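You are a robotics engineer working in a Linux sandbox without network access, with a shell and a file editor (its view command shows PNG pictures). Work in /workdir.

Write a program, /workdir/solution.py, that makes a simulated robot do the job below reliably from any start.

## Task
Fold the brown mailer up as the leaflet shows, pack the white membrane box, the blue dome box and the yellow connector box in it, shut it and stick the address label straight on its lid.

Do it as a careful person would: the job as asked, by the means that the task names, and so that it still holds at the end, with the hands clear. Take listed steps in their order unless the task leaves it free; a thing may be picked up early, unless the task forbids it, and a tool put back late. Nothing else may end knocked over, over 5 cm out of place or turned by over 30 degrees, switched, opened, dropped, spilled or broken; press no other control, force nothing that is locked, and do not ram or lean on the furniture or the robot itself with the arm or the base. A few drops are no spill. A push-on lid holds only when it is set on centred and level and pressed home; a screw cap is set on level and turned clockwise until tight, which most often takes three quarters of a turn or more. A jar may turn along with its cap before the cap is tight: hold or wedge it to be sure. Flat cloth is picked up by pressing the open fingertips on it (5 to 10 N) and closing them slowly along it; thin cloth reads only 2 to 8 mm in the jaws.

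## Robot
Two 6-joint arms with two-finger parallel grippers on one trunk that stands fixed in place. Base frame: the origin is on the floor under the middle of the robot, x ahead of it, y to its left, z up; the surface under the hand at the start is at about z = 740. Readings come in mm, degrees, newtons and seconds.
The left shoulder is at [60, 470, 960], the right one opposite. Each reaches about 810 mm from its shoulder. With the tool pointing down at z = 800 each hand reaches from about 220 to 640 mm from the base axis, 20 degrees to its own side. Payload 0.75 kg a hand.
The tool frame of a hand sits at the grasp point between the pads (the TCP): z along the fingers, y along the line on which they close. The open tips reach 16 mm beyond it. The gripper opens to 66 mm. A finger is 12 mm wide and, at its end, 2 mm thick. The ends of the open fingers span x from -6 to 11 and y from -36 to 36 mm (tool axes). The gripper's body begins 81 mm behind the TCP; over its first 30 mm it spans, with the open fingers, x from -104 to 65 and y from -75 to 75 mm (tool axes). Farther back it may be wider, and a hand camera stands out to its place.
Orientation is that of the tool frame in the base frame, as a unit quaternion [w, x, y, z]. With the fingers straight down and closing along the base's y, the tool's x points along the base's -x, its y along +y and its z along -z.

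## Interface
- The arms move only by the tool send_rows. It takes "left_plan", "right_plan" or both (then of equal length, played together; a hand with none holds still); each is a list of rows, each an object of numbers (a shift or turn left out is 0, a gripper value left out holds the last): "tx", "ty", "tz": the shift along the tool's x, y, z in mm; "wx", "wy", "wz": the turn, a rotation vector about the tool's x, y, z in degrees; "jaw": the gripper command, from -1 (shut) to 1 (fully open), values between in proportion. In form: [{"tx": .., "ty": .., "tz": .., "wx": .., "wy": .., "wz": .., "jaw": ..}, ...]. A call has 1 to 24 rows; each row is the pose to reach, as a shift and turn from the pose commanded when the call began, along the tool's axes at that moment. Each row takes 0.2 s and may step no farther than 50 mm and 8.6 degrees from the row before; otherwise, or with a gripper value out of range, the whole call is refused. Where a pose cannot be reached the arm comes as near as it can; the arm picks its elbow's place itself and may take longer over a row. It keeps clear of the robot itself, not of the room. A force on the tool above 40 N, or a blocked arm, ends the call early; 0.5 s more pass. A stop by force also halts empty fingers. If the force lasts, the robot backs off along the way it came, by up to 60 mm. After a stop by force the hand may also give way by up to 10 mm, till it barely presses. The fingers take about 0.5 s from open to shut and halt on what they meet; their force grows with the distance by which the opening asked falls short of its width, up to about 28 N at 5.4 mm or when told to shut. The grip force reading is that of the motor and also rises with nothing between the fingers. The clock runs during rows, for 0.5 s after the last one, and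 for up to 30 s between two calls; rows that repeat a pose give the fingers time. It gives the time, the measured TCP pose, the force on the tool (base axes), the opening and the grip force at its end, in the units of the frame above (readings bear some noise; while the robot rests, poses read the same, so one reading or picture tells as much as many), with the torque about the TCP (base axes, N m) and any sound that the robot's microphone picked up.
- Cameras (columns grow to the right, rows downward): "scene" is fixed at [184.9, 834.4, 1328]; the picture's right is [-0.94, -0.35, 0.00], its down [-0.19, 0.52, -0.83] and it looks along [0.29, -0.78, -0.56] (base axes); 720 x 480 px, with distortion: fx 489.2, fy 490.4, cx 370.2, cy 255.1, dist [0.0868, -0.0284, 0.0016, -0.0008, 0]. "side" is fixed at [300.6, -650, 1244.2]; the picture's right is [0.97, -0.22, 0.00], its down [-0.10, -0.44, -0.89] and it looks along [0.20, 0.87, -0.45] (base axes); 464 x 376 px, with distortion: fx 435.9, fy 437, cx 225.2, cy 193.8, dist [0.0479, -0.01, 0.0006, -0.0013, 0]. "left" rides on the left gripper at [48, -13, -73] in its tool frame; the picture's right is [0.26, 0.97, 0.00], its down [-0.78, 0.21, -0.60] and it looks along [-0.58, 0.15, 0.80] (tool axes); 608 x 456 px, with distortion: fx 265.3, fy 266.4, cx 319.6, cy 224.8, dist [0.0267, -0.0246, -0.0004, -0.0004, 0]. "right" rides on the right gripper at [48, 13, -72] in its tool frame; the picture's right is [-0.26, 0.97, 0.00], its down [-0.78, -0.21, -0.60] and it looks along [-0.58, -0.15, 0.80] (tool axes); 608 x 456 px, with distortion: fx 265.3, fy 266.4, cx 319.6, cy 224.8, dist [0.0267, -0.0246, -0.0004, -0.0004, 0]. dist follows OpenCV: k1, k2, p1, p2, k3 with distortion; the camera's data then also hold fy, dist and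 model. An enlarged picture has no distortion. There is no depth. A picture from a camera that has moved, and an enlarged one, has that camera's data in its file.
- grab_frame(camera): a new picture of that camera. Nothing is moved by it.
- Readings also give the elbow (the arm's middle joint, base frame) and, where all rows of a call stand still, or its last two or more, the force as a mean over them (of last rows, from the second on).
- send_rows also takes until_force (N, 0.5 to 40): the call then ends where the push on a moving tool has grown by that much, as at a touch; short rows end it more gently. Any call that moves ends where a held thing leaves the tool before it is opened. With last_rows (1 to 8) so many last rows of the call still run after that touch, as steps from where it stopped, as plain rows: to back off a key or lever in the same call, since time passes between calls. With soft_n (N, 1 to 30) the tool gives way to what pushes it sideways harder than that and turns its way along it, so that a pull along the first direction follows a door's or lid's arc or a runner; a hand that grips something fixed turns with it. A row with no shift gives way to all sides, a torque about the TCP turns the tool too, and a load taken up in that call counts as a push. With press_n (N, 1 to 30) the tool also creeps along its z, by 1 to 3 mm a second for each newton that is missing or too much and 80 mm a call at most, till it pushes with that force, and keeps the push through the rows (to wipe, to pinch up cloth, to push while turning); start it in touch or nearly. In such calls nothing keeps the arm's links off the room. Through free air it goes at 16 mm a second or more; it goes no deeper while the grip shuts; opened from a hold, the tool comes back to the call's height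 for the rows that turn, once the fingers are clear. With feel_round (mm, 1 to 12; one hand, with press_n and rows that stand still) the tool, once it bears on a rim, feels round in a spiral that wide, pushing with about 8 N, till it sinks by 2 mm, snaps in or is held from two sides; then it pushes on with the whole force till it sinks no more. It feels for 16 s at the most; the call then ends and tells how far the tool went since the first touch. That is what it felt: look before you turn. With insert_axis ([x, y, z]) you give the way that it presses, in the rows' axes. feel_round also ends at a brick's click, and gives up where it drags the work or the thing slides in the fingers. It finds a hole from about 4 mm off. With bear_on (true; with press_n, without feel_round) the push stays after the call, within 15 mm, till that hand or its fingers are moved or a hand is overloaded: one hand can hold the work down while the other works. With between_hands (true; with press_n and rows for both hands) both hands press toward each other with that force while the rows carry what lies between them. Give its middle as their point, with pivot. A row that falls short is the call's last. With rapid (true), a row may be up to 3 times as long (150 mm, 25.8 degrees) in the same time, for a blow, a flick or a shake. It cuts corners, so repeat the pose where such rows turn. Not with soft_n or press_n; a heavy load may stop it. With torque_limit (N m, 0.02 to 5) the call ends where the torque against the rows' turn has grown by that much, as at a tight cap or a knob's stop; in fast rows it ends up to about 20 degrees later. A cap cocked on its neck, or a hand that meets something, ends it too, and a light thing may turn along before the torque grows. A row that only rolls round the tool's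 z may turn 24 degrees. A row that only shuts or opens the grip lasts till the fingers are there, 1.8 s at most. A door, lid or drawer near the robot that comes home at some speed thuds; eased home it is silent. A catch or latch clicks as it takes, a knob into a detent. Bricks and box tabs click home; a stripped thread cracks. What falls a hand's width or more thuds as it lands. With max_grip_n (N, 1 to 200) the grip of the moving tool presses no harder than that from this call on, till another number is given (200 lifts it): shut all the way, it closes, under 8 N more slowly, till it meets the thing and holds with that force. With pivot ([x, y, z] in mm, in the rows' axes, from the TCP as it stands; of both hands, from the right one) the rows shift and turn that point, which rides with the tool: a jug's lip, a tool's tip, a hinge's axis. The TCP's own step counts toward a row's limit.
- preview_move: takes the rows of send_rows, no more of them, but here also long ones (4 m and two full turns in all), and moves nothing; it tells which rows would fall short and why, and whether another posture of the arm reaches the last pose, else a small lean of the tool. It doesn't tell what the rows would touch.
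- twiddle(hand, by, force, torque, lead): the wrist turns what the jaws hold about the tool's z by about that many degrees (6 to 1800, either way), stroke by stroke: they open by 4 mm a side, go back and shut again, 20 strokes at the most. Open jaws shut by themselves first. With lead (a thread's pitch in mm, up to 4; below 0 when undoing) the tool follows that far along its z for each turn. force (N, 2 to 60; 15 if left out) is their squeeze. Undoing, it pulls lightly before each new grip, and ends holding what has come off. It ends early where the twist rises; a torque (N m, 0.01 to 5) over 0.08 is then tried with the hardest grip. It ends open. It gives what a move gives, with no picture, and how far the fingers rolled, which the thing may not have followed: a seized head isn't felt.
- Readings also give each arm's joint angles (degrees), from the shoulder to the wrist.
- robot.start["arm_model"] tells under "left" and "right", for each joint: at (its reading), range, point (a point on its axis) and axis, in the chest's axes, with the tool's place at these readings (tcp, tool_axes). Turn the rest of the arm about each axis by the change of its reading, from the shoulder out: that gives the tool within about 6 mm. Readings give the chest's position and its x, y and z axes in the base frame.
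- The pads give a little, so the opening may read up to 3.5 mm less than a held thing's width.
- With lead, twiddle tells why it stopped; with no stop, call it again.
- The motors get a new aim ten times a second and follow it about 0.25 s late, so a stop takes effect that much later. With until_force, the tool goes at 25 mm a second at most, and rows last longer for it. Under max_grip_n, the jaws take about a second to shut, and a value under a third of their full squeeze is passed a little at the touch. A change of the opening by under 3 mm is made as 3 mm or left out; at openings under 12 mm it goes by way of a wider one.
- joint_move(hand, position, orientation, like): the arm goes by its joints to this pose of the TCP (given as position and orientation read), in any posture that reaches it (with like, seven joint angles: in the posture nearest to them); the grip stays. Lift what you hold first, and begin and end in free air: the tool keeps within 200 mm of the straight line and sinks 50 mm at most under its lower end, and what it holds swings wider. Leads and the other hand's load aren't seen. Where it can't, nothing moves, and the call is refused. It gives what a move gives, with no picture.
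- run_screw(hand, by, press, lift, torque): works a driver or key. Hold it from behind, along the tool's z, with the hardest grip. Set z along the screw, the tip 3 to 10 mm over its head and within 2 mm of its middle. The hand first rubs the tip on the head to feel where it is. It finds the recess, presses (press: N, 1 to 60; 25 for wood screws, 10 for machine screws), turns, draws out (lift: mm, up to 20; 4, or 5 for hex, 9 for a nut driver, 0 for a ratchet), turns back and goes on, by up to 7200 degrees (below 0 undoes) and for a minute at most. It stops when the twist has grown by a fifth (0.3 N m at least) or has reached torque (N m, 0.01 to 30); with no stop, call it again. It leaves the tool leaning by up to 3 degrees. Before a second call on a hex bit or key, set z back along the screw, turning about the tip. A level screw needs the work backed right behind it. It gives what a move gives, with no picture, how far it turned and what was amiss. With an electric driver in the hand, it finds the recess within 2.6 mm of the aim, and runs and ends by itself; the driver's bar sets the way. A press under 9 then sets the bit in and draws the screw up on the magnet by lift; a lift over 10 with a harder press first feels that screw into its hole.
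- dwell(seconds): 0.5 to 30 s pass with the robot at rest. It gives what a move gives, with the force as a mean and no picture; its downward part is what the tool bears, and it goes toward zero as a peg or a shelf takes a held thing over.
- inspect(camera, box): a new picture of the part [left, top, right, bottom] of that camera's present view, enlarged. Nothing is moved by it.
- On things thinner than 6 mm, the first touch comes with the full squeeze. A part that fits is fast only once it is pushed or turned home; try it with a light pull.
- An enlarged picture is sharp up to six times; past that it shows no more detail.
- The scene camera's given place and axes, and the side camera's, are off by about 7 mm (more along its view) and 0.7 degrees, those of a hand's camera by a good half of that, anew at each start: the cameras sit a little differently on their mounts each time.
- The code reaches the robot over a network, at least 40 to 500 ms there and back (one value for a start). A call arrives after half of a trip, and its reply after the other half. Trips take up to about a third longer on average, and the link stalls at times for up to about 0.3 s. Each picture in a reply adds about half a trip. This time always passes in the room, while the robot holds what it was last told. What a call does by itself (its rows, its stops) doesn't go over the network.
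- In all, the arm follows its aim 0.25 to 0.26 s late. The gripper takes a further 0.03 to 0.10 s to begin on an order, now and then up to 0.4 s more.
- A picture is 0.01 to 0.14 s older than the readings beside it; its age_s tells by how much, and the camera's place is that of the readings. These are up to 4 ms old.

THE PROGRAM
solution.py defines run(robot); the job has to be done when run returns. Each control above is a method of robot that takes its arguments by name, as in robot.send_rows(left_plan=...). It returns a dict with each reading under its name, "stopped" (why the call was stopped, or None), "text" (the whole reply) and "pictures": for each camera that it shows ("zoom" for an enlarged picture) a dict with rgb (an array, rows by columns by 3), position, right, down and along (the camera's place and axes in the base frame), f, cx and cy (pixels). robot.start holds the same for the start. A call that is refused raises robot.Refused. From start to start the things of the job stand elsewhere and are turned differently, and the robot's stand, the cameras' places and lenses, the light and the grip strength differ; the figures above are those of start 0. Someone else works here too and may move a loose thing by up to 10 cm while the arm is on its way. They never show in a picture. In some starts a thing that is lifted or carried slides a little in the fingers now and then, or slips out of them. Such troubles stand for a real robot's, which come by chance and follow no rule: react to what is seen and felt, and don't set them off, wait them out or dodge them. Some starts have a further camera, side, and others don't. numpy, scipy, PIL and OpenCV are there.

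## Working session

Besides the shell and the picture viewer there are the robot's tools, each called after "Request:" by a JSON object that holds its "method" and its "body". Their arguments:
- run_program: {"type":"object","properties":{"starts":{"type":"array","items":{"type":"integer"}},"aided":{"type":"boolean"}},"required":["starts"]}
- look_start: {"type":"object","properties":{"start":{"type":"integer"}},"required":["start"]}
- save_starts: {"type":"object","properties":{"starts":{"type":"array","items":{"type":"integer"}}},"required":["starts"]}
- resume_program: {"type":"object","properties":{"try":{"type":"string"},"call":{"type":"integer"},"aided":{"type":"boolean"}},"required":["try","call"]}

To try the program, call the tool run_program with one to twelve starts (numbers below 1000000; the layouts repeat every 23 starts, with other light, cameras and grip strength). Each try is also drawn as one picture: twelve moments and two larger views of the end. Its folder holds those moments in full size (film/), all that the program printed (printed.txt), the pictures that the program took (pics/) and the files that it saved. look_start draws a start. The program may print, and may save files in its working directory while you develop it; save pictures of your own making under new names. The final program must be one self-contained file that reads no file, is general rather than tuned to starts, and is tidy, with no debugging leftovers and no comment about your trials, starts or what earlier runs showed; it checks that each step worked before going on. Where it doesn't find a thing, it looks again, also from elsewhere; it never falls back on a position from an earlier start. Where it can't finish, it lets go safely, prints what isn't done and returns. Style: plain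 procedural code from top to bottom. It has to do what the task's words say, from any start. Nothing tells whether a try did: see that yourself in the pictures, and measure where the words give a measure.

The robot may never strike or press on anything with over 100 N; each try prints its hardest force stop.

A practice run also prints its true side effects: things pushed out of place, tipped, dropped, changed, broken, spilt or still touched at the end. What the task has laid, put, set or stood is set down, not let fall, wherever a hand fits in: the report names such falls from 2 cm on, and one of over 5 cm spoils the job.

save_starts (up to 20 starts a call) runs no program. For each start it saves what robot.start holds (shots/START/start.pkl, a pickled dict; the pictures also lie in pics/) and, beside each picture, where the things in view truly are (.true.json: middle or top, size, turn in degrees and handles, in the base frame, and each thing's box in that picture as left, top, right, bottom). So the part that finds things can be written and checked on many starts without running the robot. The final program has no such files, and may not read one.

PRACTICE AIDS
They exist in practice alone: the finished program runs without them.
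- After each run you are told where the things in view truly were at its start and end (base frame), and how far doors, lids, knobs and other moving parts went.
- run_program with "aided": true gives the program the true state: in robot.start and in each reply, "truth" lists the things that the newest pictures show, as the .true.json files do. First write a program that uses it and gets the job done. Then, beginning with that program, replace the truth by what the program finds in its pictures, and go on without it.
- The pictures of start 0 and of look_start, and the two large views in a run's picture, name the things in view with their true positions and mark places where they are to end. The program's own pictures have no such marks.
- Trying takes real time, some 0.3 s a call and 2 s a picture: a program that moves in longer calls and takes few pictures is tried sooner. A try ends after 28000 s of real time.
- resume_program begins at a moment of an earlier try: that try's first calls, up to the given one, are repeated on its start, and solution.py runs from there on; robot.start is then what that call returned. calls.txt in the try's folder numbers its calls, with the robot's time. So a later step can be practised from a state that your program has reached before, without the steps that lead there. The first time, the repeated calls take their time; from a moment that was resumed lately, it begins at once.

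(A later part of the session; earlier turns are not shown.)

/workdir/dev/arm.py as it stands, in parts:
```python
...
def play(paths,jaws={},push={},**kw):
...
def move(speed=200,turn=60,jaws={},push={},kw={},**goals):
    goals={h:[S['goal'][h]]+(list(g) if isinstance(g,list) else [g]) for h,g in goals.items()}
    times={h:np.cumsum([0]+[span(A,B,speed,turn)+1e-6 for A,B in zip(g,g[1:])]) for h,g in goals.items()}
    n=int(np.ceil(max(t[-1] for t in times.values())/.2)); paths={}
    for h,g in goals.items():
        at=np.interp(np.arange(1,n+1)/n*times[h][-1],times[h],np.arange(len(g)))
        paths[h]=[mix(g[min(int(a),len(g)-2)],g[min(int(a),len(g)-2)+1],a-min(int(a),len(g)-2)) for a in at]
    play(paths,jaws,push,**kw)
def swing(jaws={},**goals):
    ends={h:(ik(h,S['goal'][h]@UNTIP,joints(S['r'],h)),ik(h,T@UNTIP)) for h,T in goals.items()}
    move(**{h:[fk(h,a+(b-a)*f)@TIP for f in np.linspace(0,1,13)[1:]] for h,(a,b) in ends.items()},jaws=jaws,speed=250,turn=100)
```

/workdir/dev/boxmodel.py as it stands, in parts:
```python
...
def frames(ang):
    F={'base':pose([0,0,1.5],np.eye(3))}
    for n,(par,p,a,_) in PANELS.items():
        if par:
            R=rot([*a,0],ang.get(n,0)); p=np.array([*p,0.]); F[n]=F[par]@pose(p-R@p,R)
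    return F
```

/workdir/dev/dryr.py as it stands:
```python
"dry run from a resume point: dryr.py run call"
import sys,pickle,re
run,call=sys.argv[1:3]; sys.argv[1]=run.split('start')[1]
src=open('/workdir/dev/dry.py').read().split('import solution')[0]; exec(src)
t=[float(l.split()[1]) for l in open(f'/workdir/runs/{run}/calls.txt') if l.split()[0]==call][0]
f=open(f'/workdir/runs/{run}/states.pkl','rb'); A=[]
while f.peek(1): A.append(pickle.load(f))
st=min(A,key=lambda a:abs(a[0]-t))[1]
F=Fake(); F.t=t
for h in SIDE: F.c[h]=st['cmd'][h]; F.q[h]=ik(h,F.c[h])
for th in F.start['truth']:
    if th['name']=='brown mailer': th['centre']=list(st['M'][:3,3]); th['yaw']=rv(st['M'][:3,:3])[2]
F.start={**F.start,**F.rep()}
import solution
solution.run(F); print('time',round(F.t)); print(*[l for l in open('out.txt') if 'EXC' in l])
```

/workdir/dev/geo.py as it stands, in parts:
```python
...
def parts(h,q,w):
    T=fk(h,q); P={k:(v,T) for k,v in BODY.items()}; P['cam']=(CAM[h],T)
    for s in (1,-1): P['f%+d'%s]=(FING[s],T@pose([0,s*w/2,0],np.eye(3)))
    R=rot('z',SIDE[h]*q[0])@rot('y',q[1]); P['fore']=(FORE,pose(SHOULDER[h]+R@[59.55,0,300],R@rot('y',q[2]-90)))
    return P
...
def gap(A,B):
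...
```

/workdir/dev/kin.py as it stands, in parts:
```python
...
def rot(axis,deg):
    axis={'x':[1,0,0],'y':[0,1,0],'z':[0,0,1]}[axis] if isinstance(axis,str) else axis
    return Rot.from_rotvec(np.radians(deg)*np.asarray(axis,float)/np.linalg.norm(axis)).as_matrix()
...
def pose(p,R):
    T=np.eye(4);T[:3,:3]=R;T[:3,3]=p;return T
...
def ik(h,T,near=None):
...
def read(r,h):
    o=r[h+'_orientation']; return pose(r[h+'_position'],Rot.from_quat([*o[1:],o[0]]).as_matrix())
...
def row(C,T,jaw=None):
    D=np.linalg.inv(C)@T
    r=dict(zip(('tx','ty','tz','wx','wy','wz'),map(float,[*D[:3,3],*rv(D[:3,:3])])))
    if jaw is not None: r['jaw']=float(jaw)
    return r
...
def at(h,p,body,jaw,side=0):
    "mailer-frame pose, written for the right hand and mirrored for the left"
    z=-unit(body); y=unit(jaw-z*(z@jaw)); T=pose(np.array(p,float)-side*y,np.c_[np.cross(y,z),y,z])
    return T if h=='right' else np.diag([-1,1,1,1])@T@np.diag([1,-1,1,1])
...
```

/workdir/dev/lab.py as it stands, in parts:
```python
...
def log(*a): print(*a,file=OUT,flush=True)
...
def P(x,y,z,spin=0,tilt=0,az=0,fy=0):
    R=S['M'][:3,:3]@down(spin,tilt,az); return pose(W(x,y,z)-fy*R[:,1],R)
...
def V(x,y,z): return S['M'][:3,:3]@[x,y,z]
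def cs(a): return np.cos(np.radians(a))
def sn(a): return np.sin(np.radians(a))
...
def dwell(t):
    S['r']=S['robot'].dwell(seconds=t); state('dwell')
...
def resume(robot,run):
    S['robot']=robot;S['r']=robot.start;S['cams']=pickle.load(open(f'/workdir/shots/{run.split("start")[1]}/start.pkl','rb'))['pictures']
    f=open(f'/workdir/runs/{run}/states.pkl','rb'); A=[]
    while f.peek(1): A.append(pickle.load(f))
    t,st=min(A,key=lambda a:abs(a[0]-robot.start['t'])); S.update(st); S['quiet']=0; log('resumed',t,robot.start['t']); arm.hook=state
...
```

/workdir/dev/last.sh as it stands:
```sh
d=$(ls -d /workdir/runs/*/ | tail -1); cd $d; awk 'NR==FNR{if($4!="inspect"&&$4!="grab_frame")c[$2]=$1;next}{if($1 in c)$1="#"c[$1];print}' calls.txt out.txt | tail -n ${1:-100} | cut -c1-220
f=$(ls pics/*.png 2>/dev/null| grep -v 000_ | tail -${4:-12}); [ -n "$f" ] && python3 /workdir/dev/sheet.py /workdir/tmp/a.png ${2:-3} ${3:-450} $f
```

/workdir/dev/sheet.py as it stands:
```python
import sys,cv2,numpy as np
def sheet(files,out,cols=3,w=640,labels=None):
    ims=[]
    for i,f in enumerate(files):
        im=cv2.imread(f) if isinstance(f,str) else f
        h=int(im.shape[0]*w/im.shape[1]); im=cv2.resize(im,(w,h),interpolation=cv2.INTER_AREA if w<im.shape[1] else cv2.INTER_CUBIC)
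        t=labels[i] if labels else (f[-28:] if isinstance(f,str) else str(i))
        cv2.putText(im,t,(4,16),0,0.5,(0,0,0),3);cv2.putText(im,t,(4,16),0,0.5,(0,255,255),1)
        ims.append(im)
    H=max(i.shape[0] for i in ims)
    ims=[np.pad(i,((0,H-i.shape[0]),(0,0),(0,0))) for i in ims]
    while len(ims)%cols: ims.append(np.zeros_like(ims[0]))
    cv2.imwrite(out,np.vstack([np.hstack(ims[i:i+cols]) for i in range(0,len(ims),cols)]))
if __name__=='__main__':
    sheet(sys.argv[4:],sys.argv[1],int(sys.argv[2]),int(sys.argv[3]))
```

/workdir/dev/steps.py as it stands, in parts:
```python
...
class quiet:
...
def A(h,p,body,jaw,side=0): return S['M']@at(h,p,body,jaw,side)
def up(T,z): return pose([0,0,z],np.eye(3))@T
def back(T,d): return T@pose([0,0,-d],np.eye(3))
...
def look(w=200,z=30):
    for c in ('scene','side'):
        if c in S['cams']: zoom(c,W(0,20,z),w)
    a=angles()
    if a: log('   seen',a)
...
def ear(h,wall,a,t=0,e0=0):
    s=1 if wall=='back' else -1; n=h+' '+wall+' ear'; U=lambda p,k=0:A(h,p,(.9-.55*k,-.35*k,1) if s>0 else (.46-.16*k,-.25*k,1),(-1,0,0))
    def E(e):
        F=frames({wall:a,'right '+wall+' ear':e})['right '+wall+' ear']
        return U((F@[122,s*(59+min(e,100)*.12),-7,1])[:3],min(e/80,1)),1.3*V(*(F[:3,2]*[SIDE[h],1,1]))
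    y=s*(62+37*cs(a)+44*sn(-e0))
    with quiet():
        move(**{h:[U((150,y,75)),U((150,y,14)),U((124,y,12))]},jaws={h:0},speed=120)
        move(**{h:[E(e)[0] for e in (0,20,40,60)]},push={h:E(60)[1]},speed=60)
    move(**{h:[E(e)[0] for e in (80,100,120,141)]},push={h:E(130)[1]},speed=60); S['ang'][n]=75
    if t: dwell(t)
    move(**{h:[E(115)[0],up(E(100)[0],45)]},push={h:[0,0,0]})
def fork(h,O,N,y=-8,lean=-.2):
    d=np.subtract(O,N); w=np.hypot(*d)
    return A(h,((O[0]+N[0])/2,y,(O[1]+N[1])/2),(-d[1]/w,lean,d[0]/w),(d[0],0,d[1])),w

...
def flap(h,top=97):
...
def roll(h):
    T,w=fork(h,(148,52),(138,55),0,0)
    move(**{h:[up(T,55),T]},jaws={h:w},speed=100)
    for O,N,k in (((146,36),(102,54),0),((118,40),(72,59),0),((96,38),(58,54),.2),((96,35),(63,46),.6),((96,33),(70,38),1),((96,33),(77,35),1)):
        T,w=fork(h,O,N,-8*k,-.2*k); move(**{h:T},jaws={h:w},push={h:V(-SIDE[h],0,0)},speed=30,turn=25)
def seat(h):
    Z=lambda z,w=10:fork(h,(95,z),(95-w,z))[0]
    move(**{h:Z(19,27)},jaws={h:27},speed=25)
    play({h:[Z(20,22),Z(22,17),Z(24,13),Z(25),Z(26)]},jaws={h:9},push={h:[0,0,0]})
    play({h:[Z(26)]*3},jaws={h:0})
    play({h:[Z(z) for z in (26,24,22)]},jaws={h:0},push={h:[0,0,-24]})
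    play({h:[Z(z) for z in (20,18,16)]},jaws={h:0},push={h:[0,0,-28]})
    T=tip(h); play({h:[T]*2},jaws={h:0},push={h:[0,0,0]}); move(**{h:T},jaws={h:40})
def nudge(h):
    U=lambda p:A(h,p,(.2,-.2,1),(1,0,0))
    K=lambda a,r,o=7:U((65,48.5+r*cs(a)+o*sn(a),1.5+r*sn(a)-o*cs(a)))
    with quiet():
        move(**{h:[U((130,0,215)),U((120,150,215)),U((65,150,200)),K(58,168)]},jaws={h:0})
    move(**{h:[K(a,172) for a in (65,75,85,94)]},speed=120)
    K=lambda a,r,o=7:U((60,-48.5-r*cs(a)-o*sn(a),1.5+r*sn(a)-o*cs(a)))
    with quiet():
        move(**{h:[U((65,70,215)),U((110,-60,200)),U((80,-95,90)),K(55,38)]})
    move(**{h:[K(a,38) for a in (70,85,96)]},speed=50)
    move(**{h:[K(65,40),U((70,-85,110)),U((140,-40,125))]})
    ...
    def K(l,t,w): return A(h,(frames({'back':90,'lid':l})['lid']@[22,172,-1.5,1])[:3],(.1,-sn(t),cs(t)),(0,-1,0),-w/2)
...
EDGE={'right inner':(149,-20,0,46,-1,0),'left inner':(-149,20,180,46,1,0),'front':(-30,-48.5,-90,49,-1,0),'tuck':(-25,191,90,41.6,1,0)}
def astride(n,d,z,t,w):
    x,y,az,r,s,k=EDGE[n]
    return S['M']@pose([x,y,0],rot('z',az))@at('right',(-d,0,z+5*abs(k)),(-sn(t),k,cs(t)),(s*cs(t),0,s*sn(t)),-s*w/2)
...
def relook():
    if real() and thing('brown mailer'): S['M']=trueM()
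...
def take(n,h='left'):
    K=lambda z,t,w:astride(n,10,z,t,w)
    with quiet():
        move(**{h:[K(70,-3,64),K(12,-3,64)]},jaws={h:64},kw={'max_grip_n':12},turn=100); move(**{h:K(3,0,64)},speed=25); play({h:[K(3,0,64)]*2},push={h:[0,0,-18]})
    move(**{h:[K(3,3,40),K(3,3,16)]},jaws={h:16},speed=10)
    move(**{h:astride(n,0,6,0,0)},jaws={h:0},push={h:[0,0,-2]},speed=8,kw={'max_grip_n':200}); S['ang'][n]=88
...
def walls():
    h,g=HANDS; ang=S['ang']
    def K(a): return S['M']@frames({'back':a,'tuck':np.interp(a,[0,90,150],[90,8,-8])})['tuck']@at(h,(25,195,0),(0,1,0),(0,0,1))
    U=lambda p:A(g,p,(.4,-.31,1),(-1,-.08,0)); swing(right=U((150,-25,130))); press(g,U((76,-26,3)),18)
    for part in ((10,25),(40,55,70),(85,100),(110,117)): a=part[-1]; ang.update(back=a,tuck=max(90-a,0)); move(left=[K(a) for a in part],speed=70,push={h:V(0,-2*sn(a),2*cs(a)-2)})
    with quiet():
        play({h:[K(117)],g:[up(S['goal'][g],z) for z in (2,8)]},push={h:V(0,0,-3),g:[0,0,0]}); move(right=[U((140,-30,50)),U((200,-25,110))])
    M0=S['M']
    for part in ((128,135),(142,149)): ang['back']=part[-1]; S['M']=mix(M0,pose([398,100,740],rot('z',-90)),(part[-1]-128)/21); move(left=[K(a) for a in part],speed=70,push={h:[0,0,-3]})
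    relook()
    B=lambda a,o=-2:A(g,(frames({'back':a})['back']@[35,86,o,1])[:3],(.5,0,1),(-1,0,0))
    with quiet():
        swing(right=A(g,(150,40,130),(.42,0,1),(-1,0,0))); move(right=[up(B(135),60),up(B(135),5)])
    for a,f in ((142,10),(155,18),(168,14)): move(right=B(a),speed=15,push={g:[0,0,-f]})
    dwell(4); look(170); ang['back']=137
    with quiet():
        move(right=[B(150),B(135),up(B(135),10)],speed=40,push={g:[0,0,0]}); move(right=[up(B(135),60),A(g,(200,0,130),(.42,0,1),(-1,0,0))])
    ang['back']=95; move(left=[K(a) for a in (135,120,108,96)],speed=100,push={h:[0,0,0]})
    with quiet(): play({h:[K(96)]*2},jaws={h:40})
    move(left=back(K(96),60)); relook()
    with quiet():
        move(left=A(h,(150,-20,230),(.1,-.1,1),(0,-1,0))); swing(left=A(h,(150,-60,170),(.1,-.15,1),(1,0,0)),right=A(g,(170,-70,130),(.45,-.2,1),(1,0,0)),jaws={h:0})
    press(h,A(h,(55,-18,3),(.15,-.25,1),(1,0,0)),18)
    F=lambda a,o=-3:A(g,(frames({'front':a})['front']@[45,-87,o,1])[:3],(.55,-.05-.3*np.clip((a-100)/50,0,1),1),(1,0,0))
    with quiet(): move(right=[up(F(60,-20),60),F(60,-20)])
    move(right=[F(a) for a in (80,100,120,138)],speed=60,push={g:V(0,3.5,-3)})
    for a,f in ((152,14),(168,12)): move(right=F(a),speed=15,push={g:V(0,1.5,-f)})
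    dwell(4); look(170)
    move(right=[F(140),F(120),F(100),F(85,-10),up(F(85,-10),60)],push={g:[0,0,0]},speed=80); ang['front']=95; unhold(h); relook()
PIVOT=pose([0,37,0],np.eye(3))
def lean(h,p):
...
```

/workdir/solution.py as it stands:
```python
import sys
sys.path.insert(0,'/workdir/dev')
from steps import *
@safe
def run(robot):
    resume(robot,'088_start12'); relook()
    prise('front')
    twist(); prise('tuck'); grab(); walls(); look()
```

View /workdir/tmp/a.png

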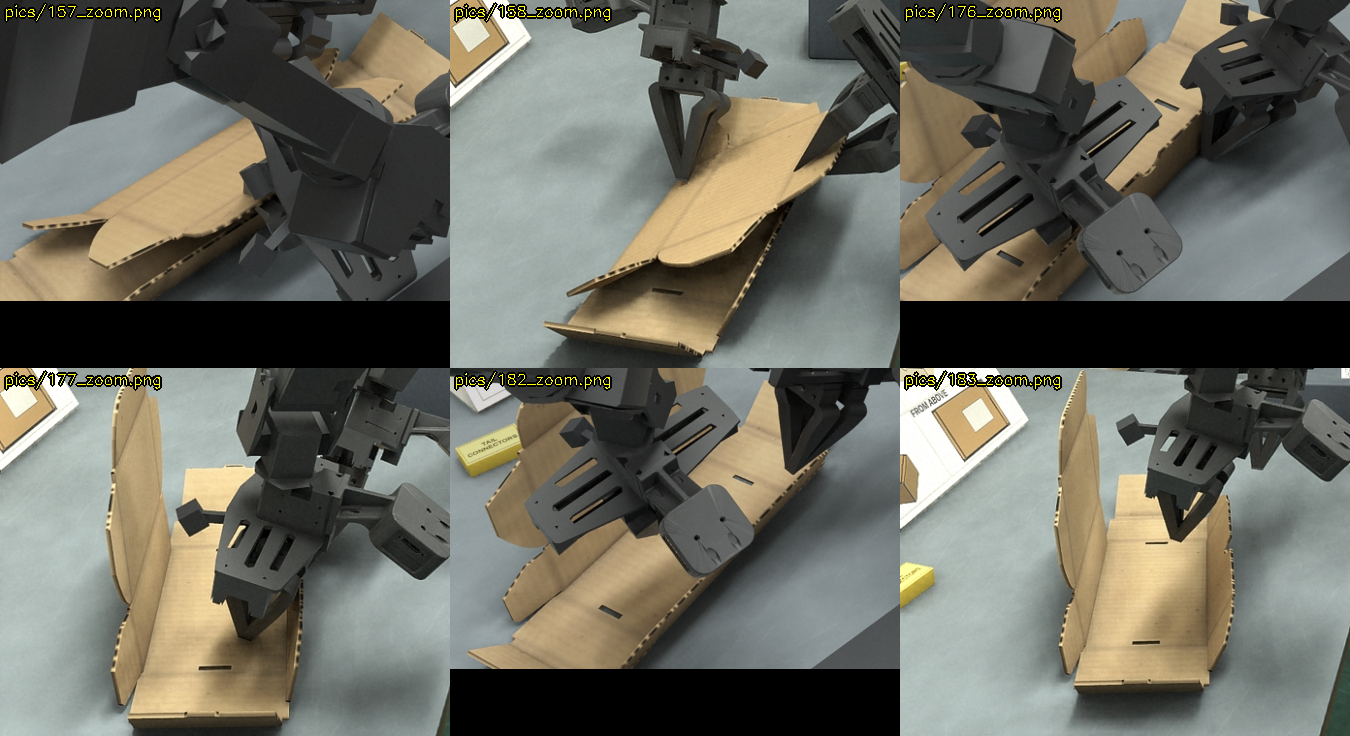

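```bash
cd /workdir && for r in 059 060 061 062 063; do echo == $r; tail -n +5 runs/${r}_start12/solution.py; done; echo; cut -c1-150 runs/060_start12/out.txt | tail -14; echo; cut -c1-150 runs/061_start12/out.txt | head -12; cat dev/opt.py
```

```text
== 059
def run(robot):
    resume(robot,'047_start12'); h='right'; g='left'; S['M']=trueM(); ang=S['ang']
    move(**{h:I(h,76,0,0,12,-34)},jaws={h:50},push={h:[0,0,0]},speed=60)
    move(**{h:I(h,76,0,0,-9.5,-34)},speed=50)
    move(**{h:[I(h,76,0,0,-9.5,-10),I(h,80,0,0,-9.5)]},jaws={h:14},speed=40,push={h:V(-SIDE[h],0,0)})
    play({h:[I(h,80,0,0,-9.5)]*3},jaws={h:0})
    move(**{h:[I(h,a,b,0,s-6.8) for a,b,s in ((72,15,-3),(60,30,-2),(40,56,0))]},speed=50,push={h:V(2*SIDE[h],0,-2)})
    move(**{h:[I(h,a,b,0,s-6.8) for a,b,s in ((25,74,1),(12,88,2),(4,97,3))]},speed=50,push={h:V(0,0,-3)}); dwell(3)
    move(**{h:[I(h,a,b,0,-4) for a,b in ((30,68),(55,42),(86,12))]},speed=70,push={h:V(-1.5*SIDE[h],0,0)}); dwell(2)
    move(**{h:[I(h,70,22,0,-4),I(h,48,40,0,-4)]},push={h:[0,0,0]},speed=80); ang.update({h+' outer':48,h+' top':40})
    move(**{h:I(h,48,40,0,2,3)},jaws={h:40},speed=20); move(**{h:I(h,48,40,0,70,3)})
    nudge(h); look(130); S['M']=trueM()
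    T,w=fork(h,(148,52),(138,55),0,0)
    move(right=[up(T,55),T],jaws={h:w},speed=100)
    for O,N,k in (((146,34),(105,55),0),((118,37),(74,60),0),((96,38),(58,54),.2),((96,32),(61,43),.6),((96,27),(67,32),1),((96,22),(75,24),1)):
        T,w=fork(h,O,N,-8*k,-.2*k); move(right=T,jaws={h:w},push={h:V(-1,0,0)},speed=30,turn=25)
    for w in (14,0): move(right=fork(h,(96,20),(84,20))[0],jaws={h:w},speed=20,push={h:[0,0,0]}); dwell(.5)
    look(110)
    move(right=fork(h,(96,20),(84,20))[0],jaws={h:60},speed=20); move(right=fork(h,(96,110),(84,110))[0])
    look(110)
== 060
def run(robot):
    resume(robot,'059_start12'); h='right'; g='left'; S['M']=trueM()
    U=lambda p:A(g,p,(.3,-.1,1),(1,0,0))
    K=lambda a,r,o=7:U((65,48.5+r*cs(a)+o*sn(a),1.5+r*sn(a)-o*cs(a)))
    move(right=tip(h),push={h:[0,0,-3]})
    with quiet():
        unhold(g); move(left=[U((120,0,200)),U((120,110,205)),U((65,110,200)),K(72,170)])
    move(left=K(84,172),speed=80)
    for a in (86,88,90,93): move(left=K(a,172),speed=80)
    for w in (14,0): move(right=fork(h,(96,22),(84,22))[0],jaws={h:w},speed=20); dwell(.5)
    T=S['goal'][h]=tip(h)
    for F,z in ((24,-4),(28,-10)):
        play({h:[up(T,z)]*3},jaws={h:0},push={h:[0,0,-F]})
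    T=tip(h)
    play({h:[T]*3},jaws={h:0},push={h:[0,0,0]})
    move(right=T,jaws={h:60},speed=20); dwell(1)
== 061
def run(robot):
    resume(robot,'060_start12'); h='left'; g='right'; S['M']=trueM(); S['ang'].update({'back':89,'front':89,'right outer':90,'right top':85,'right inner':95})
    move(left=[A(h,(65,90,190),(.3,-.1,1),(1,0,0)),A(h,(170,80,190),(.3,-.1,1),(1,0,0))],right=up(tip(g),90))
    swing(left=A(h,(190,20,130),(.5,0,1),(-1,0,0))); S['M']=trueM()
    press(g,A(g,(50,-2,3),(.4,-.27,1),(1,0,0)),18)
    ear(h,'front',88,2,30); S['M']=trueM()
    move(left=A(h,(190,-8,90),(.4,-.1,1),(-1,0,0))); swing(left=A(h,(200,-8,90),(.2,-.2,1),(1,0,0),33))
    flap(h,110); S['M']=trueM(); roll(h); seat(h)
    move(left=up(tip(h),100)); unhold(g); look(130)
== 062
def run(robot):
    resume(robot,'060_start12'); h='left'; g='right'; S['M']=trueM(); S['ang'].update({'back':89,'front':89,'right outer':90,'right top':85,'right inner':95})
    move(left=[A(h,(65,90,190),(.3,-.1,1),(1,0,0)),A(h,(170,80,190),(.3,-.1,1),(1,0,0))],right=up(tip(g),90))
    for k in HANDS: jump(k,S['goal'][k])
    swing(left=A(h,(190,20,130),(.5,0,1),(-1,0,0))); S['M']=trueM()
    press(g,A(g,(50,-2,3),(.4,-.27,1),(1,0,0)),18)
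    ear(h,'front',88,2,30); S['M']=trueM()
    move(left=A(h,(190,-8,90),(.4,-.1,1),(-1,0,0))); swing(left=A(h,(200,-8,90),(.2,-.2,1),(1,0,0),33))
    flap(h,110); S['M']=trueM(); roll(h); seat(h)
    move(left=up(tip(h),100)); unhold(g)
    for k in HANDS: jump(k,S['goal'][k])
    move(left=up(tip(h),10)); look(130)
== 063
def run(robot):
    resume(robot,'062_start12'); h='left'; g='right'; S['M']=trueM()
    seat(h)
    move(left=up(tip(h),100)); unhold(g)
    for k in HANDS: jump(k,S['goal'][k])
    move(left=up(tip(h),10)); look(130)

281.9 12  l-66,77,179 e-1,4,8 w0/15 F0 362,27,744,-86,1 riw=87
282.7 13  l-67,73,180 e-2,5,7 w0/16 F0 361,27,743,-85,1 
283.4 13  l-66,65,181 e-1,4,7 w0/16 F1 360,26,742,-85,0 bw=80
284.2 13  l-66,60,181 e-1,4,8 w0/16 F1 359,26,741,-85,0 bw=82
284.9 13  l-65,50,182 e0,3,9 w0/16 F-0 359,27,741,-84,0 bw=85
286.1 14  r86,-7,28 e-4,1,6 w12/3 F0 360,26,742,-86,0 bw=87 riw=101 rwt=72
287.1 14 dwell r86,-7,28 e-4,1,6 w12/3 F1  
288.4 14  r87,-7,27 e-3,1,5 w8/20 F4 362,26,741,-87,0 riw=111 row=90 rwt=69
289.4 14 dwell r87,-7,27 e-3,1,5 w8/20 F5  
290.6 17  r87,-6,27 e0,0,3 w9/20 F23 362,26,742,-87,0 riw=105 rwt=75
291.7 17  r90,-10,14 e3,-3,-4 w8/20 F22 362,23,742,-88,0 bw=88 riw=99 rwt=82 heard: click
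292.9 19  r90,-11,9 e1,-1,-4 w8/20 F-2  
294.1 20  r89,-8,19 e-1,2,6 w60/0 F-2 362,23,741,-88,0 
295.7 20 dwell r89,-8,20 e-1,2,6 w60/0 F-2  

resumed 295.7 295.7
297.1 7  l-169,83,197 e1,3,7 w0/16 F-0 r82,-3,119 e-4,1,9 w60/0 F-2  l=2
299.6 8  l-188,22,136 e2,2,6 w0/16 F-0  
302.9 9  r55,-6,3 e11,-7,-15 w0/16 F9 356,7,741,-86,0 riw=85 rwt=94
308.2 10  l-61,-25,31 e8,-2,6 w0/16 F-0 355,7,741,-86,0 
310.8 10 dwell l-60,-25,31 e9,-1,6 w0/16 F0  
311.7 10  l-88,-14,76 e3,2,5 w0/16 F-2  
313.0 11  l-186,-7,96 e4,1,6 w0/16 F-2  
315.5 11  l-165,-8,102 e3,2,5 w0/16 F-0  
318.6 12  l-151,-3,16 e-0,5,4 w2/20 F2  liw=63 low=4 lwt=14
320.9 12  l-129,16,65 e-31,24,-4 w4/20 F1 364,3,758,-90,10 fw=84 lfe=40 liw=-32 low=10 lwt=108
326.1 12  l-95,-9,53 e6,-1,6 w0/16 F1 361,2,741,-88,0 fw=88 liw=3 low=1
import sys; sys.path.insert(0,'/workdir/dev')
from geo import *
from arm import TIP,UNTIP
from scipy.optimize import minimize
np.set_printoptions(suppress=True,precision=2,linewidth=200)
def margins(h,T,w,M,angs,skip=('base',)):
    q=ik(h,M@T@UNTIP); P=parts(h,q,w); o=[gap(P,PLAT),(2*min(66-q[1],175-abs(q[3]),abs(q[4])-5,175-abs(q[5])),'joint',str(q.round()))]
    for a in angs: o.append(gap(P,{k:v for k,v in card(M,a).items() if k not in skip}))
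    return sorted(o)
def best(f,x0,step,n=150):
    rng=np.random.default_rng(0); x=np.array(x0,float); b=f(x)
    for i in range(n):
        y=x+rng.normal(size=len(x))*step*(1-i/n*.8); c=f(y)
        if c[0][0]>b[0][0]: x,b=y,c
    print(x,[(round(a),m,k) for a,m,k in b[:4]])
if __name__=='__main__':
    M=pose([350,135,740],rot('z',-90)); A=[{'back':a,'front':62,'right inner':43} for a in (105,120)]
    for sp in (0,-60,-120):
        best(lambda x:margins('right',at('right',(min(x[0],82),max(x[1],-35),3),(x[2],x[3],1),(cs(x[4]),sn(x[4]),0)),0,M,A),[78,-30,.6,-.2,sp],[4,4,.08,.08,15],100)
```

```bash
cd /workdir
python3 - <<'E'
s=open('dev/steps.py').read()
a=s.index("    M0=S['M']\n    for part in ((128,135)"); b=s.index("PIVOT=pose")
s=s[:a]+'''    M0=S['M']; N=lambda a,l,t:S['M']@frames({'back':a,'lid':l,'tuck':t})['tuck']@at(h,(25,195,0),(0,1,0),(0,0,1))
    ang['back']=135; S['M']=mix(M0,pose([398,100,740],rot('z',-90)),.35); move(left=[K(128),K(135)],speed=70,push={h:[0,0,-3]})
    ang.update(back=138,lid=26,tuck=-20); S['M']=pose([402,100,740],rot('z',-90)); move(left=[N(135,10,-10),N(138,26,-20)],speed=70)
    relook()
    B=lambda a,l:A(g,(frames({'back':a,'lid':l})['lid']@[25,108,-3,1])[:3],(.5,0,1),(-1,0,0))
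    with quiet():
        swing(right=A(g,(150,40,130),(.42,0,1),(-1,0,0))); move(right=[up(B(138,26),60),up(B(138,26),8)])
    for a,l,f in ((141,22,12),(150,12,22),(160,0,26)): ang.update(back=a,lid=l); move(right=B(a,l),left=N(a,l,144-a-l),speed=15,push={g:V(0,-f/8,-f),h:[0,0,0]})
    dwell(4); look(170); ang.update(back=137,lid=0,tuck=0)
    with quiet():
        move(right=[B(150,0),B(138,0),up(B(138,0),10)],left=[N(150,0,-10),N(140,0,-8),N(135,0,-6)],speed=40,push={g:[0,0,0],h:[0,0,-1]}); move(right=[up(B(135,0),60),A(g,(200,30,130),(.42,0,1),(-1,0,0))])
    ang['back']=92; move(left=[K(a) for a in (120,108,96)],speed=100,push={h:[0,0,0]})
    with quiet(): play({h:[K(96)]*2},jaws={h:40})
    move(left=back(K(96),60)); relook()
EDGE['left front']=(-55,-48.5,-90,49,1,0); EDGE['right front']=(55,-48.5,-90,49,-1,0)
def steady(g):
    n=g+' front'; F=lambda z:astride(n,0,z,3,0)
    if g=='left':
        with quiet(): move(left=A(g,(120,-40,240),(.1,-.1,1),(0,-1,0))); swing(left=astride(n,10,150,-3,64),jaws={g:64})
        take(n); S['ang']['front']=88; S['M']=pose([355,135,740],rot('z',-90)); move(left=F(6),speed=100)
    else:
        with quiet(): swing(right=F(150),jaws={g:40}); move(right=[F(70),F(6)],speed=120); play({g:[F(6)]*3},jaws={g:0})
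    move(**{g:F(5)},push={g:[0,0,-15]}); relook()
def let_go(g):
    T=S['goal'][g]
    with quiet():
        play({g:[T]},push={g:[0,0,0]}); play({g:[T]*2},jaws={g:40})
    move(**{g:up(T,110)})
'''+s[b:]
open('dev/steps.py','w').write(s)
E
cat > solution.py <<'E'
import sys
sys.path.insert(0,'/workdir/dev')
from steps import *
@safe
def run(robot):
    resume(robot,'089_start12'); relook()
    walls(); h='right'; g='left'
    steady(g)
    ear(h,'back',88,2,-30); relook()
    ear(h,'front',88,2,0); relook(); look()
    move(**{h:A(h,(190,-8,110),(.4,-.1,1),(-1,0,0))}); swing(**{h:A(h,(200,-8,110),(.2,-.2,1),(1,0,0),33)})
    flap(h); relook()
E
python3 dev/dryr.py 089_start12 109; grep -n "ear(" runs/04[6-9]_start12/solution.py runs/05*/solution.py | head
```

```text
line | [7, 220] | left rail-tuck 1
line | [7, 220] | right motor-right wing 7
line | [7, 233] | right rail-right wing -11
line | [8, 242] | left rail-lid -11
line | [9, 61] | right rail-right wing 3
line | [10, 62] | right d405-tuck 3
line | [12, 83] | right rail-right inner -11
line | [12, 84] | right rail-right inner -9 | right joint-[  66.0   62.0   37.0  -14.0   84.0 -113.0] 16
time 272

runs/047_start12/solution.py:8:    ear(g,'back',77,2); ear(g,'front',88,2,-36)
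runs/047_start12/solution.py:11:    ear(h,'back',77,2); ear(h,'front',88,2,-36); S['M']=trueM()
```

```bash
cd /workdir && sed -i 's/(.9-.55\*k,-.35\*k,1) if s>0 else (.46-.16\*k,-.25\*k,1)/(.9-.5*k,-.42*k,1) if s>0 else (.46-.1*k,-.1-.23*k,1)/' dev/steps.py && cat >> solution.py <<'E'
    nudge(h); relook(); roll(h); seat(h); move(right=up(tip(h),100)); look(130)
E
python3 - <<'E'
s=open('/workdir/dev/steps.py').read()
a=s.index("    K=lambda a,r,o=7:U((60,-48.5"); b=s.index("TRAY=")
s=s[:a]+'''    with quiet(): move(**{h:[U((65,70,215)),U((150,0,215))]})
'''+s[b:]
open('/workdir/dev/steps.py','w').write(s)
E
python3 dev/dryr.py 089_start12 109
```

```text
line | [7, 216] | left rail-tuck 1
line | [7, 216] | right motor-right wing 7
line | [7, 229] | right rail-right wing -11
line | [8, 238] | left rail-lid -11
line | [9, 61] | right rail-right wing 4
line | [10, 62] | right d405-tuck 6
line | [12, 83] | right rail-right inner -11
line | [12, 84] | right rail-right inner -9 | right joint-[  66.0   62.0   37.0  -14.0   84.0 -113.0] 16
line | [13, 106] | right joint-[  50.0   59.0   13.0   -1.0   93.0 -131.0] 4
line | [13, 107] | right joint-[  53.0   65.0   13.0   -2.0   86.0 -128.0] 4
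line | [13, 93] | right cam-right wing 3
line | [13, 96] | hands cam-rail -1 | right cam-right wing 6
line | [13, 97] | hands cam-rail 0 | right cam-right wing 6
line | [13, 98] | hands cam-rail 7 | right cam-right wing 6
line | [13, 99] | hands cam-rail 7 | right cam-right wing 5
line | [13, 100] | hands cam-rail 6 | right cam-right wing 6
line | [13, 101] | right rail-right inner -5
line | [13, 101] | hands cam-rail 7 | right cam-right wing 7
time 297
```

```bash
cd /workdir && python3 - <<'E'
s=open('/workdir/dev/steps.py').read()
s=s.replace("(-55,-48.5,-90,49,1,0)","(-55,-48.5,-90,49,1,-.2)").replace("(55,-48.5,-90,49,-1,0)","(50,-48.5,-90,49,-1,.25)")
s=s.replace("""    U=lambda p:A(h,p,(.2,-.2,1),(1,0,0))
    K=lambda a,r,o=7:U((65,48.5""","""    U=lambda p:A(h,p,(.4,-.2,1),(1,0,0))
    K=lambda a,r,o=7:U((65,48.5""").replace("U((120,150,215)),U((65,150,200)),K(58,168)","U((120,135,215)),U((65,135,200)),K(62,168)").replace("for a in (65,75,85,94)","for a in (75,85,94)")
s=s.replace("fork(h,(148,52),(138,55),0,0)","fork(h,(148,52),(138,55),0,-.08)").replace("-8*k,-.2*k)","-8*k,-.08-.16*k)").replace("lean=-.2)","lean=-.24)")
open('/workdir/dev/steps.py','w').write(s)
E
python3 dev/dryr.py 089_start12 109
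```

```text
line | [7, 216] | left rail-tuck 1
line | [7, 216] | right motor-right wing 7
line | [7, 229] | right rail-right wing -11
line | [8, 238] | left rail-lid -11
line | [9, 61] | right rail-right wing 4
line | [10, 62] | right d405-tuck 6
line | [12, 83] | right rail-right inner -11
line | [12, 84] | right rail-right inner -9 | right joint-[  66.0   62.0   37.0  -14.0   84.0 -113.0] 16
line | [13, 106] | right joint-[  49.0   61.0   13.0    6.0   83.0 -133.0] 4
line | [13, 93] | right cam-right wing 6
line | [13, 99] | right cam-right wing 7
line | [13, 100] | right rail-right inner 7
line | [13, 101] | right rail-right inner -6
time 297
```

Request:
{"method": "resume_program", "body": {"try": "089_start12", "call": 109, "aided": true}}

```text
start 12: the program ran to its end; ended at 202 s after 17 calls; force stops 1, the hardest at 44 N; side effects: pk box lid is still touched; pk box flap is still touched; picture: runs/090_start12/film.png
truly, at the start (base frame, mm): brown mailer middle [395.0, 18.0, 741.0], turned -88.0 degrees; white membrane box middle [310.0, 208.0, 748.0], turned -102.0 degrees; brown mailer inside top [399.0, 18.0, 743.0], turned -88.0 degrees; blue dome box middle [494.0, 276.0, 748.0], turned -14.0 degrees; yellow connector box middle [623.0, 177.0, 748.0], turned -95.0 degrees; address label middle [299.0, -358.0, 815.0], turned -80.0 degrees; brown mailer right front ear middle [328.0, -95.0, 741.0], turned to -0.0 degrees (shut 90.0, open 0.0); brown mailer right outer wall middle [400.0, -100.0, 741.0], turned to -0.0 degrees (shut 90.0, open 0.0); brown mailer right wall top middle [401.0, -128.0, 741.0], turned to 0.0 degrees (shut 90.0, open 0.0); brown mailer right inner wall middle [402.0, -155.0, 741.0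], turned to 0.0 degrees (shut 90.0, open 0.0); brown mailer front wall middle [322.0, 15.0, 741.0], turned to 0.0 degrees (shut 90.0, open 0.0); brown mailer right back ear middle [471.0, -90.0, 741.0], turned to 0.0 degrees (shut 90.0, open 0.0); brown mailer back wall middle [468.0, 21.0, 741.0], turned to -0.0 degrees (shut 90.0, open 0.0); brown mailer left inner wall middle [388.0, 191.0, 741.0], turned to 0.0 degrees (shut 90.0, open 0.0); brown mailer left wall top middle [389.0, 164.0, 741.0], turned to 0.0 degrees (shut 90.0, open 0.0); brown mailer right lid wing middle [544.0, -76.0, 741.0], turned to 0.0 degrees (shut 90.0, open 0.0)
truly, at the end (base frame, mm): brown mailer middle [400.0, 100.0, 741.0], turned -89.0 degrees; white membrane box middle [490.0, 432.0, 748.0], turned -90.0 degrees; brown mailer inside top [404.0, 100.0, 743.0], turned -89.0 degrees; blue dome box middle [578.0, 420.0, 748.0], turned 1.0 degrees; yellow connector box middle [623.0, 177.0, 748.0], turned -95.0 degrees; address label middle [299.0, -358.0, 815.0], turned -80.0 degrees; brown mailer tuck flap middle [300.0, 98.0, 806.0], turned to -20.0 degrees (shut 90.0, open 0.0); brown mailer lid middle [362.0, 99.0, 781.0], turned to 17.1 degrees (shut 90.0, open 0.0); brown mailer back wall middle [428.0, 100.0, 755.0], turned to 147.2 degrees (shut 90.0, open 0.0); brown mailer front wall middle [341.0, 99.0, 763.0], turned to 63.3 degrees (shut 90.0, open 0.0); brown mailer right lid wing middle [363.0, 0.0, 781.0], turned to 0.7 degrees (shut 90.0, open 0.0); brown mailer right back ear middle [436.0, -8.0, 762.0], turned to -27.9 degrees (shut 90.0, open 0.0); brown mailer right outer wall middle [402.0, -18.0, 742.0], turned to 0.2 degrees (shut 90.0, open 0.0); brown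 mailer left lid wing middle [360.0, 198.0, 781.0], turned to 0.7 degrees (shut 90.0, open 0.0); brown mailer right front ear middle [343.0, -12.0, 762.0], turned to 0.3 degrees (shut 90.0, open 0.0); brown mailer left front ear middle [340.0, 209.0, 762.0], turned to 0.2 degrees (shut 90.0, open 0.0)
truly, parts that move: brown mailer right front ear turns from 90 (shut) to 0 (open) degrees: -0 at the start, -0 to 0.3 on the way, 0.3 at the end; brown mailer right outer wall turns from 90 (shut) to 0 (open) degrees: -0 at the start, -0 to 0.9 on the way, 0.2 at the end; brown mailer right wall top turns from 90 (shut) to 0 (open) degrees: 0 at the start, 0 to 1.1 on the way, 0.4 at the end; brown mailer right inner wall turns from 90 (shut) to 0 (open) degrees: 0 at the start, 0 to 44.3 on the way, 42.8 at the end; brown mailer front wall turns from 90 (shut) to 0 (open) degrees: 0 at the start, 0 to 119.3 on the way, 63.3 at the end; brown mailer right back ear turns from 90 (shut) to 0 (open) degrees: 0 at the start, -28.1 to 0.9 on the way, -27.9 at the end; brown mailer back wall turns from 90 (shut) to 0 (open) degrees: -0 at the start, -0.2 to 147.3 on the way, 147.2 at the end; brown mailer left inner wall turns from 90 (shut) to 0 (open) degrees: 0 at the start, 0 to 43.2 on the way, 42.4 at the end
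```

```bash
cd /workdir && bash dev/last.sh 70 3 450 6
```

```text
resumed 178.7 178.7
#110 7 r181,-18,121 e-0,1,1 w66/0 F-1 349,137,742,-91,0
#113 7 r75,-24,3 e-1,1,-0 w0/16 F2,5,16 349,137,741,-91,0
#114 7 l-27,177,59 e-2,0,-7 w2/20 F8,-5,-3 349,137,742,-91,0 bw=15 l=12 tf=64
#115 7 l-28,99,135 e-3,2,-4 w2/20 F7,-3,-1 347,137,742,-90,0 bw=61 l=10 tf=26
#116 7 l-27,22,143 e-2,-0,-2 w2/20 F1 347,137,741,-90,0 l=8 tf=5
#117 7 l-27,-20,130 e-2,-1,-2 w2/20 F2 tf=-0
#120 7 l-26,-57,102 e-1,-2,-3 w2/20 F4 365,124,741,-90,0 bw=131 l=7 tf=-6
#121 7 l-27,-82,60 e-2,0,-1 w2/20 F4 402,101,742,-89,1 bw=138 l=25 tf=-20
#124 7 r25,-3,36 e0,-4,-2 w0/16 F-5,-7,14 l-27,-84,59 e-2,-1,-2 w2/20 F1 401,100,741,-89,0 bw=143 l=20 rbe=-13 tf=-18
#125 7 r26,-5,33 e1,-2,1 w0/16 F-2,-7,26 l-27,-86,54 e-2,1,-3 w2/20 F-1 bw=147 l=17 rbe=-22 tf=-20
#126 7 r23,-5,34 e-2,1,9 w0/0 F2 l-27,-87,54 e-2,2,2 w2/20 F0 400,100,741,-89,0 rbe=-28 stopped: stopped in row 3 (right hand): the force on the tool passed its limit at 44 N (the reading left hand out of reach, approach
EXC  RuntimeError('stop')
```

```bash
cd /workdir && ls runs/090_start12/film runs/090_start12/pics; tail -n +5 runs/046_start12/solution.py; cut -c1-140 runs/046_start12/out.txt; python3 -c "
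import cv2;im=cv2.imread('runs/090_start12/film.png');print(im.shape);h=im.shape[0];cv2.imwrite('tmp/a.png',im[int(h*.58):])"
```

```text
runs/090_start12/film:
00_82s.png
01_88s.png
02_100s.png
03_108s.png
04_114s.png
05_127s.png
06_138s.png
07_155s.png
08_164s.png
09_176s.png
10_198s.png
11_202s.png
def run(robot):
    resume(robot,'044_start12'); h='right'; g='left'; ang=S['ang']; S['M']=trueM(); ang['back']=77
    H=A(h,(60,18,3),(.45,-.2,1),(1,0,0))
    with quiet(): unhold(h); swing(right=A(h,(170,0,110),(.45,-.2,1),(1,0,0)))
    press(h,H,20)
    def Fw(a,off=-3): return A(g,(frames({'front':a})['front']@[45,-88,off,1])[:3],(.4,-.1,1),(1,0,0))
    swing(left=A(g,(170,-40,110),(.4,-.1,1),(1,0,0)),jaws={g:0}); move(left=[up(Fw(68,-20),60),Fw(68,-20)])
    move(left=[Fw(80),Fw(100),Fw(120),Fw(138)],speed=60,push={g:V(0,2.5,-3)})
    for a in (150,160): move(left=Fw(a),speed=30,push={g:V(0,1.5,-4)})
    dwell(3)
    move(left=[Fw(140),Fw(120),Fw(100),Fw(75,-10),up(Fw(75,-10),60)],push={g:[0,0,0]},speed=80); ang['front']=80; S['M']=trueM()
resumed 159.4 159.5
166.5 9  r59,18,3 e1,-0,-1 w0/16 F18 360,27,741,-89,0 bw=79
169.9 11  l-170,-39,110 e0,1,-0 w0/16 F-1  
171.4 11  l-46,-82,30 e-1,0,-1 w0/16 F1  
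173.2 12  l-44,-26,30 e1,-5,-1 w0/16 F7 361,27,741,-89,0 fw=137 lfe=-4 rfe=-4
174.4 13  l-44,-22,25 e1,-6,2 w0/16 F16 361,26,741,-90,0 fw=144 lfe=-20 rfe=-20
175.3 13  l-43,-18,22 e2,-6,4 w0/16 F22 362,26,741,-90,0 fw=150 lfe=-37 rfe=-37
178.9 14 dwell l-43,-15,17 e2,-3,-0 w0/16 F10  fw=158 lfe=-70 rfe=-70
181.1 15  l-44,-67,96 e1,1,-1 w0/15 F-2  fw=90 lfe=-36 rfe=-36
(1000, 1280, 3)ls: cannot access 'runs/090_start12/pics': No such file or directory
```

View /workdir/tmp/a.png

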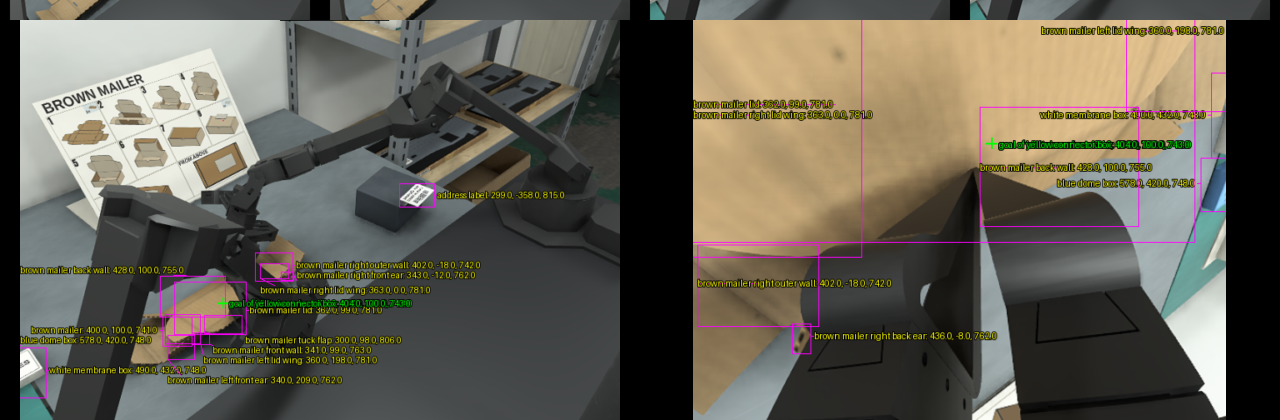

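```bash
cd /workdir && python3 - <<'E'
s=open('/workdir/dev/steps.py').read()
a=s.index("    for a,l,f in ((141,22,12)"); b=s.index("    with quiet():\n        move(right=[B(150,0)")
s=s[:a]+'''    for a,l,f in ((141,22,12),(146,17,20),(150,12,21),(153,9,20),(156,6,18),(156,6,14)):
        ang.update(back=a,lid=l); T=B(a,l)
        if a>141: T[2,3]=max(T[2,3],tip(g)[2,3]-3.5)
        play({g:[mix(S['goal'][g],T,u) for u in (.3,.6,.8,1,1)],h:[N(a,l,144-a-l)]},push={g:V(0,-f/10,-f),h:[0,0,0]})
    dwell(2); ang.update(back=137,lid=0,tuck=0)
'''+s[b:]
open('/workdir/dev/steps.py','w').write(s)
E
python3 dev/dryr.py 089_start12 109 | head -4
```

```text
line | [7, 216] | left rail-tuck 1
line | [7, 216] | right motor-right wing 7
line | [7, 232] | right cam-tuck -7
line | [8, 241] | left rail-lid -11
```

Request:
{"method": "resume_program", "body": {"try": "089_start12", "call": 109, "aided": true}}

```text
start 12: the program ran to its end; ended at 204 s after 18 calls; force stops 0; side effects: pk box lid is still touched; pk box flap is still touched; picture: runs/091_start12/film.png
truly, at the start (base frame, mm): brown mailer middle [395.0, 18.0, 741.0], turned -88.0 degrees; white membrane box middle [310.0, 208.0, 748.0], turned -102.0 degrees; brown mailer inside top [399.0, 18.0, 743.0], turned -88.0 degrees; blue dome box middle [494.0, 276.0, 748.0], turned -14.0 degrees; yellow connector box middle [623.0, 177.0, 748.0], turned -95.0 degrees; address label middle [299.0, -358.0, 815.0], turned -80.0 degrees; brown mailer right front ear middle [328.0, -95.0, 741.0], turned to -0.0 degrees (shut 90.0, open 0.0); brown mailer right outer wall middle [400.0, -100.0, 741.0], turned to -0.0 degrees (shut 90.0, open 0.0); brown mailer right wall top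 middle [401.0, -128.0, 741.0], turned to 0.0 degrees (shut 90.0, open 0.0); brown mailer right inner wall middle [402.0, -155.0, 741.0], turned to 0.0 degrees (shut 90.0, open 0.0); brown mailer front wall middle [322.0, 15.0, 741.0], turned to 0.0 degrees (shut 90.0, open 0.0); brown mailer right back ear middle [471.0, -90.0, 741.0], turned to 0.0 degrees (shut 90.0, open 0.0); brown mailer back wall middle [468.0, 21.0, 741.0], turned to -0.0 degrees (shut 90.0, open 0.0); brown mailer left inner wall middle [388.0, 191.0, 741.0], turned to 0.0 degrees (shut 90.0, open 0.0); brown mailer left wall top middle [389.0, 164.0, 741.0], turned to 0.0 degrees (shut 90.0, open 0.0); brown mailer right lid wing middle [544.0, -76.0, 741.0], turned to 0.0 degrees (shut 90.0, open 0.0)
truly, at the end (base frame, mm): brown mailer middle [401.0, 101.0, 741.0], turned -89.0 degrees; white membrane box middle [490.0, 432.0, 748.0], turned -90.0 degrees; brown mailer inside top [405.0, 101.0, 743.0], turned -89.0 degrees; blue dome box middle [578.0, 420.0, 748.0], turned 1.0 degrees; yellow connector box middle [623.0, 177.0, 748.0], turned -95.0 degrees; address label middle [299.0, -358.0, 815.0], turned -80.0 degrees; brown mailer tuck flap middle [300.0, 98.0, 807.0], turned to -17.8 degrees (shut 90.0, open 0.0); brown mailer lid middle [362.0, 100.0, 780.0], turned to 10.1 degrees (shut 90.0, open 0.0); brown mailer back wall middle [428.0, 101.0, 753.0], turned to 151.5 degrees (shut 90.0, open 0.0); brown mailer front wall middle [341.0, 99.0, 763.0], turned to 63.3 degrees (shut 90.0, open 0.0); brown mailer right lid wing middle [363.0, 0.0, 780.0], turned to 0.7 degrees (shut 90.0, open 0.0); brown mailer right back ear middle [438.0, -5.0, 764.0], turned to -38.0 degrees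 (shut 90.0, open 0.0); brown mailer right outer wall middle [404.0, -17.0, 741.0], turned to 0.0 degrees (shut 90.0, open 0.0); brown mailer right front ear middle [345.0, -11.0, 762.0], turned to 0.3 degrees (shut 90.0, open 0.0); brown mailer left lid wing middle [359.0, 199.0, 780.0], turned to 0.7 degrees (shut 90.0, open 0.0); brown mailer left front ear middle [339.0, 210.0, 762.0], turned to 0.2 degrees (shut 90.0, open 0.0)
truly, parts that move: brown mailer right front ear turns from 90 (shut) to 0 (open) degrees: -0 at the start, -0 to 0.3 on the way, 0.3 at the end; brown mailer right outer wall turns from 90 (shut) to 0 (open) degrees: -0 at the start, -0 to 0.5 on the way, 0 at the end; brown mailer right wall top turns from 90 (shut) to 0 (open) degrees: 0 at the start, 0 to 0.4 on the way, 0.4 at the end; brown mailer right inner wall turns from 90 (shut) to 0 (open) degrees: 0 at the start, 0 to 42.8 on the way, 42.8 at the end; brown mailer front wall turns from 90 (shut) to 0 (open) degrees: 0 at the start, 0 to 63.5 on the way, 63.3 at the end; brown mailer right back ear turns from 90 (shut) to 0 (open) degrees: 0 at the start, -38 to 0.9 on the way, -38 at the end; brown mailer back wall turns from 90 (shut) to 0 (open) degrees: -0 at the start, -0 to 151.5 on the way, 151.5 at the end; brown mailer left inner wall turns from 90 (shut) to 0 (open) degrees: 0 at the start, 0 to 0 on the way, 0 at the end
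```

```bash
cd /workdir && bash dev/last.sh 70 3 450 6 | tail -n +10
```

```text
#124 7 r25,-2,36 e0,-4,-2 w0/15 F-5,-7,14 l-26,-84,59 e-1,-1,-3 w2/20 F0 401,101,741,-89,0 bw=143 l=20 rbe=-13
#125 7 r26,-4,33 e1,-3,-2 w0/16 F0,-2,22 l-27,-86,55 e-2,-1,-2 w2/20 F-0 bw=147 l=16 rbe=-23
#126 7 r26,-5,31 e1,-2,-1 w0/16 F-3,-6,23 l-27,-87,55 e-2,-0,-2 w2/20 F-5 bw=150 l=12 rbe=-33 tf=-18
#127 7 r26,-6,30 e1,-2,1 w0/15 F0,-2,22 l-27,-87,55 e-2,1,0 w2/20 F-5 l=10 rbe=-38 left hand out of reach, approached as far as the arm can: row 1 (row 1: the arm would meet the robot's body; short by 9.0 mm and 1.0 degr
EXC  RuntimeError('stop')
```

```bash
cd /workdir && cat > solution.py <<'E'
import sys
sys.path.insert(0,'/workdir/dev')
from steps import *
import geo
@safe
def run(robot):
    resume(robot,'089_start12'); relook()
    h='left'
    for d in (150,144,138,130,120):
      for z in (45,60):
        lo,hi=250,420
        for i in range(6):
            x=(lo+hi)/2; T=pose([x,100,740],rot('z',-90))@at(h,(25,0,z),(0,cs(d),sn(d)),(0,-sn(d),cs(d)))@UNTIP
            r=robot.preview_move(left_plan=[row(S['cmd'][h],up(T,120)),row(S['cmd'][h],T)])
            if 'body' in r['text']: lo=x
            else: hi=x
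        T[0,3]+=hi-x; P=geo.parts(h,ik(h,T),2)
        log(d,z,round(hi),(T@WRIST)[:3,3],{k:round(geo.gap({k:v},geo.PLAT)[0]) for k,v in P.items() if k in('rail','wrist','fore','d405')},ik(h,T))
E
```

```text
(no output)
```

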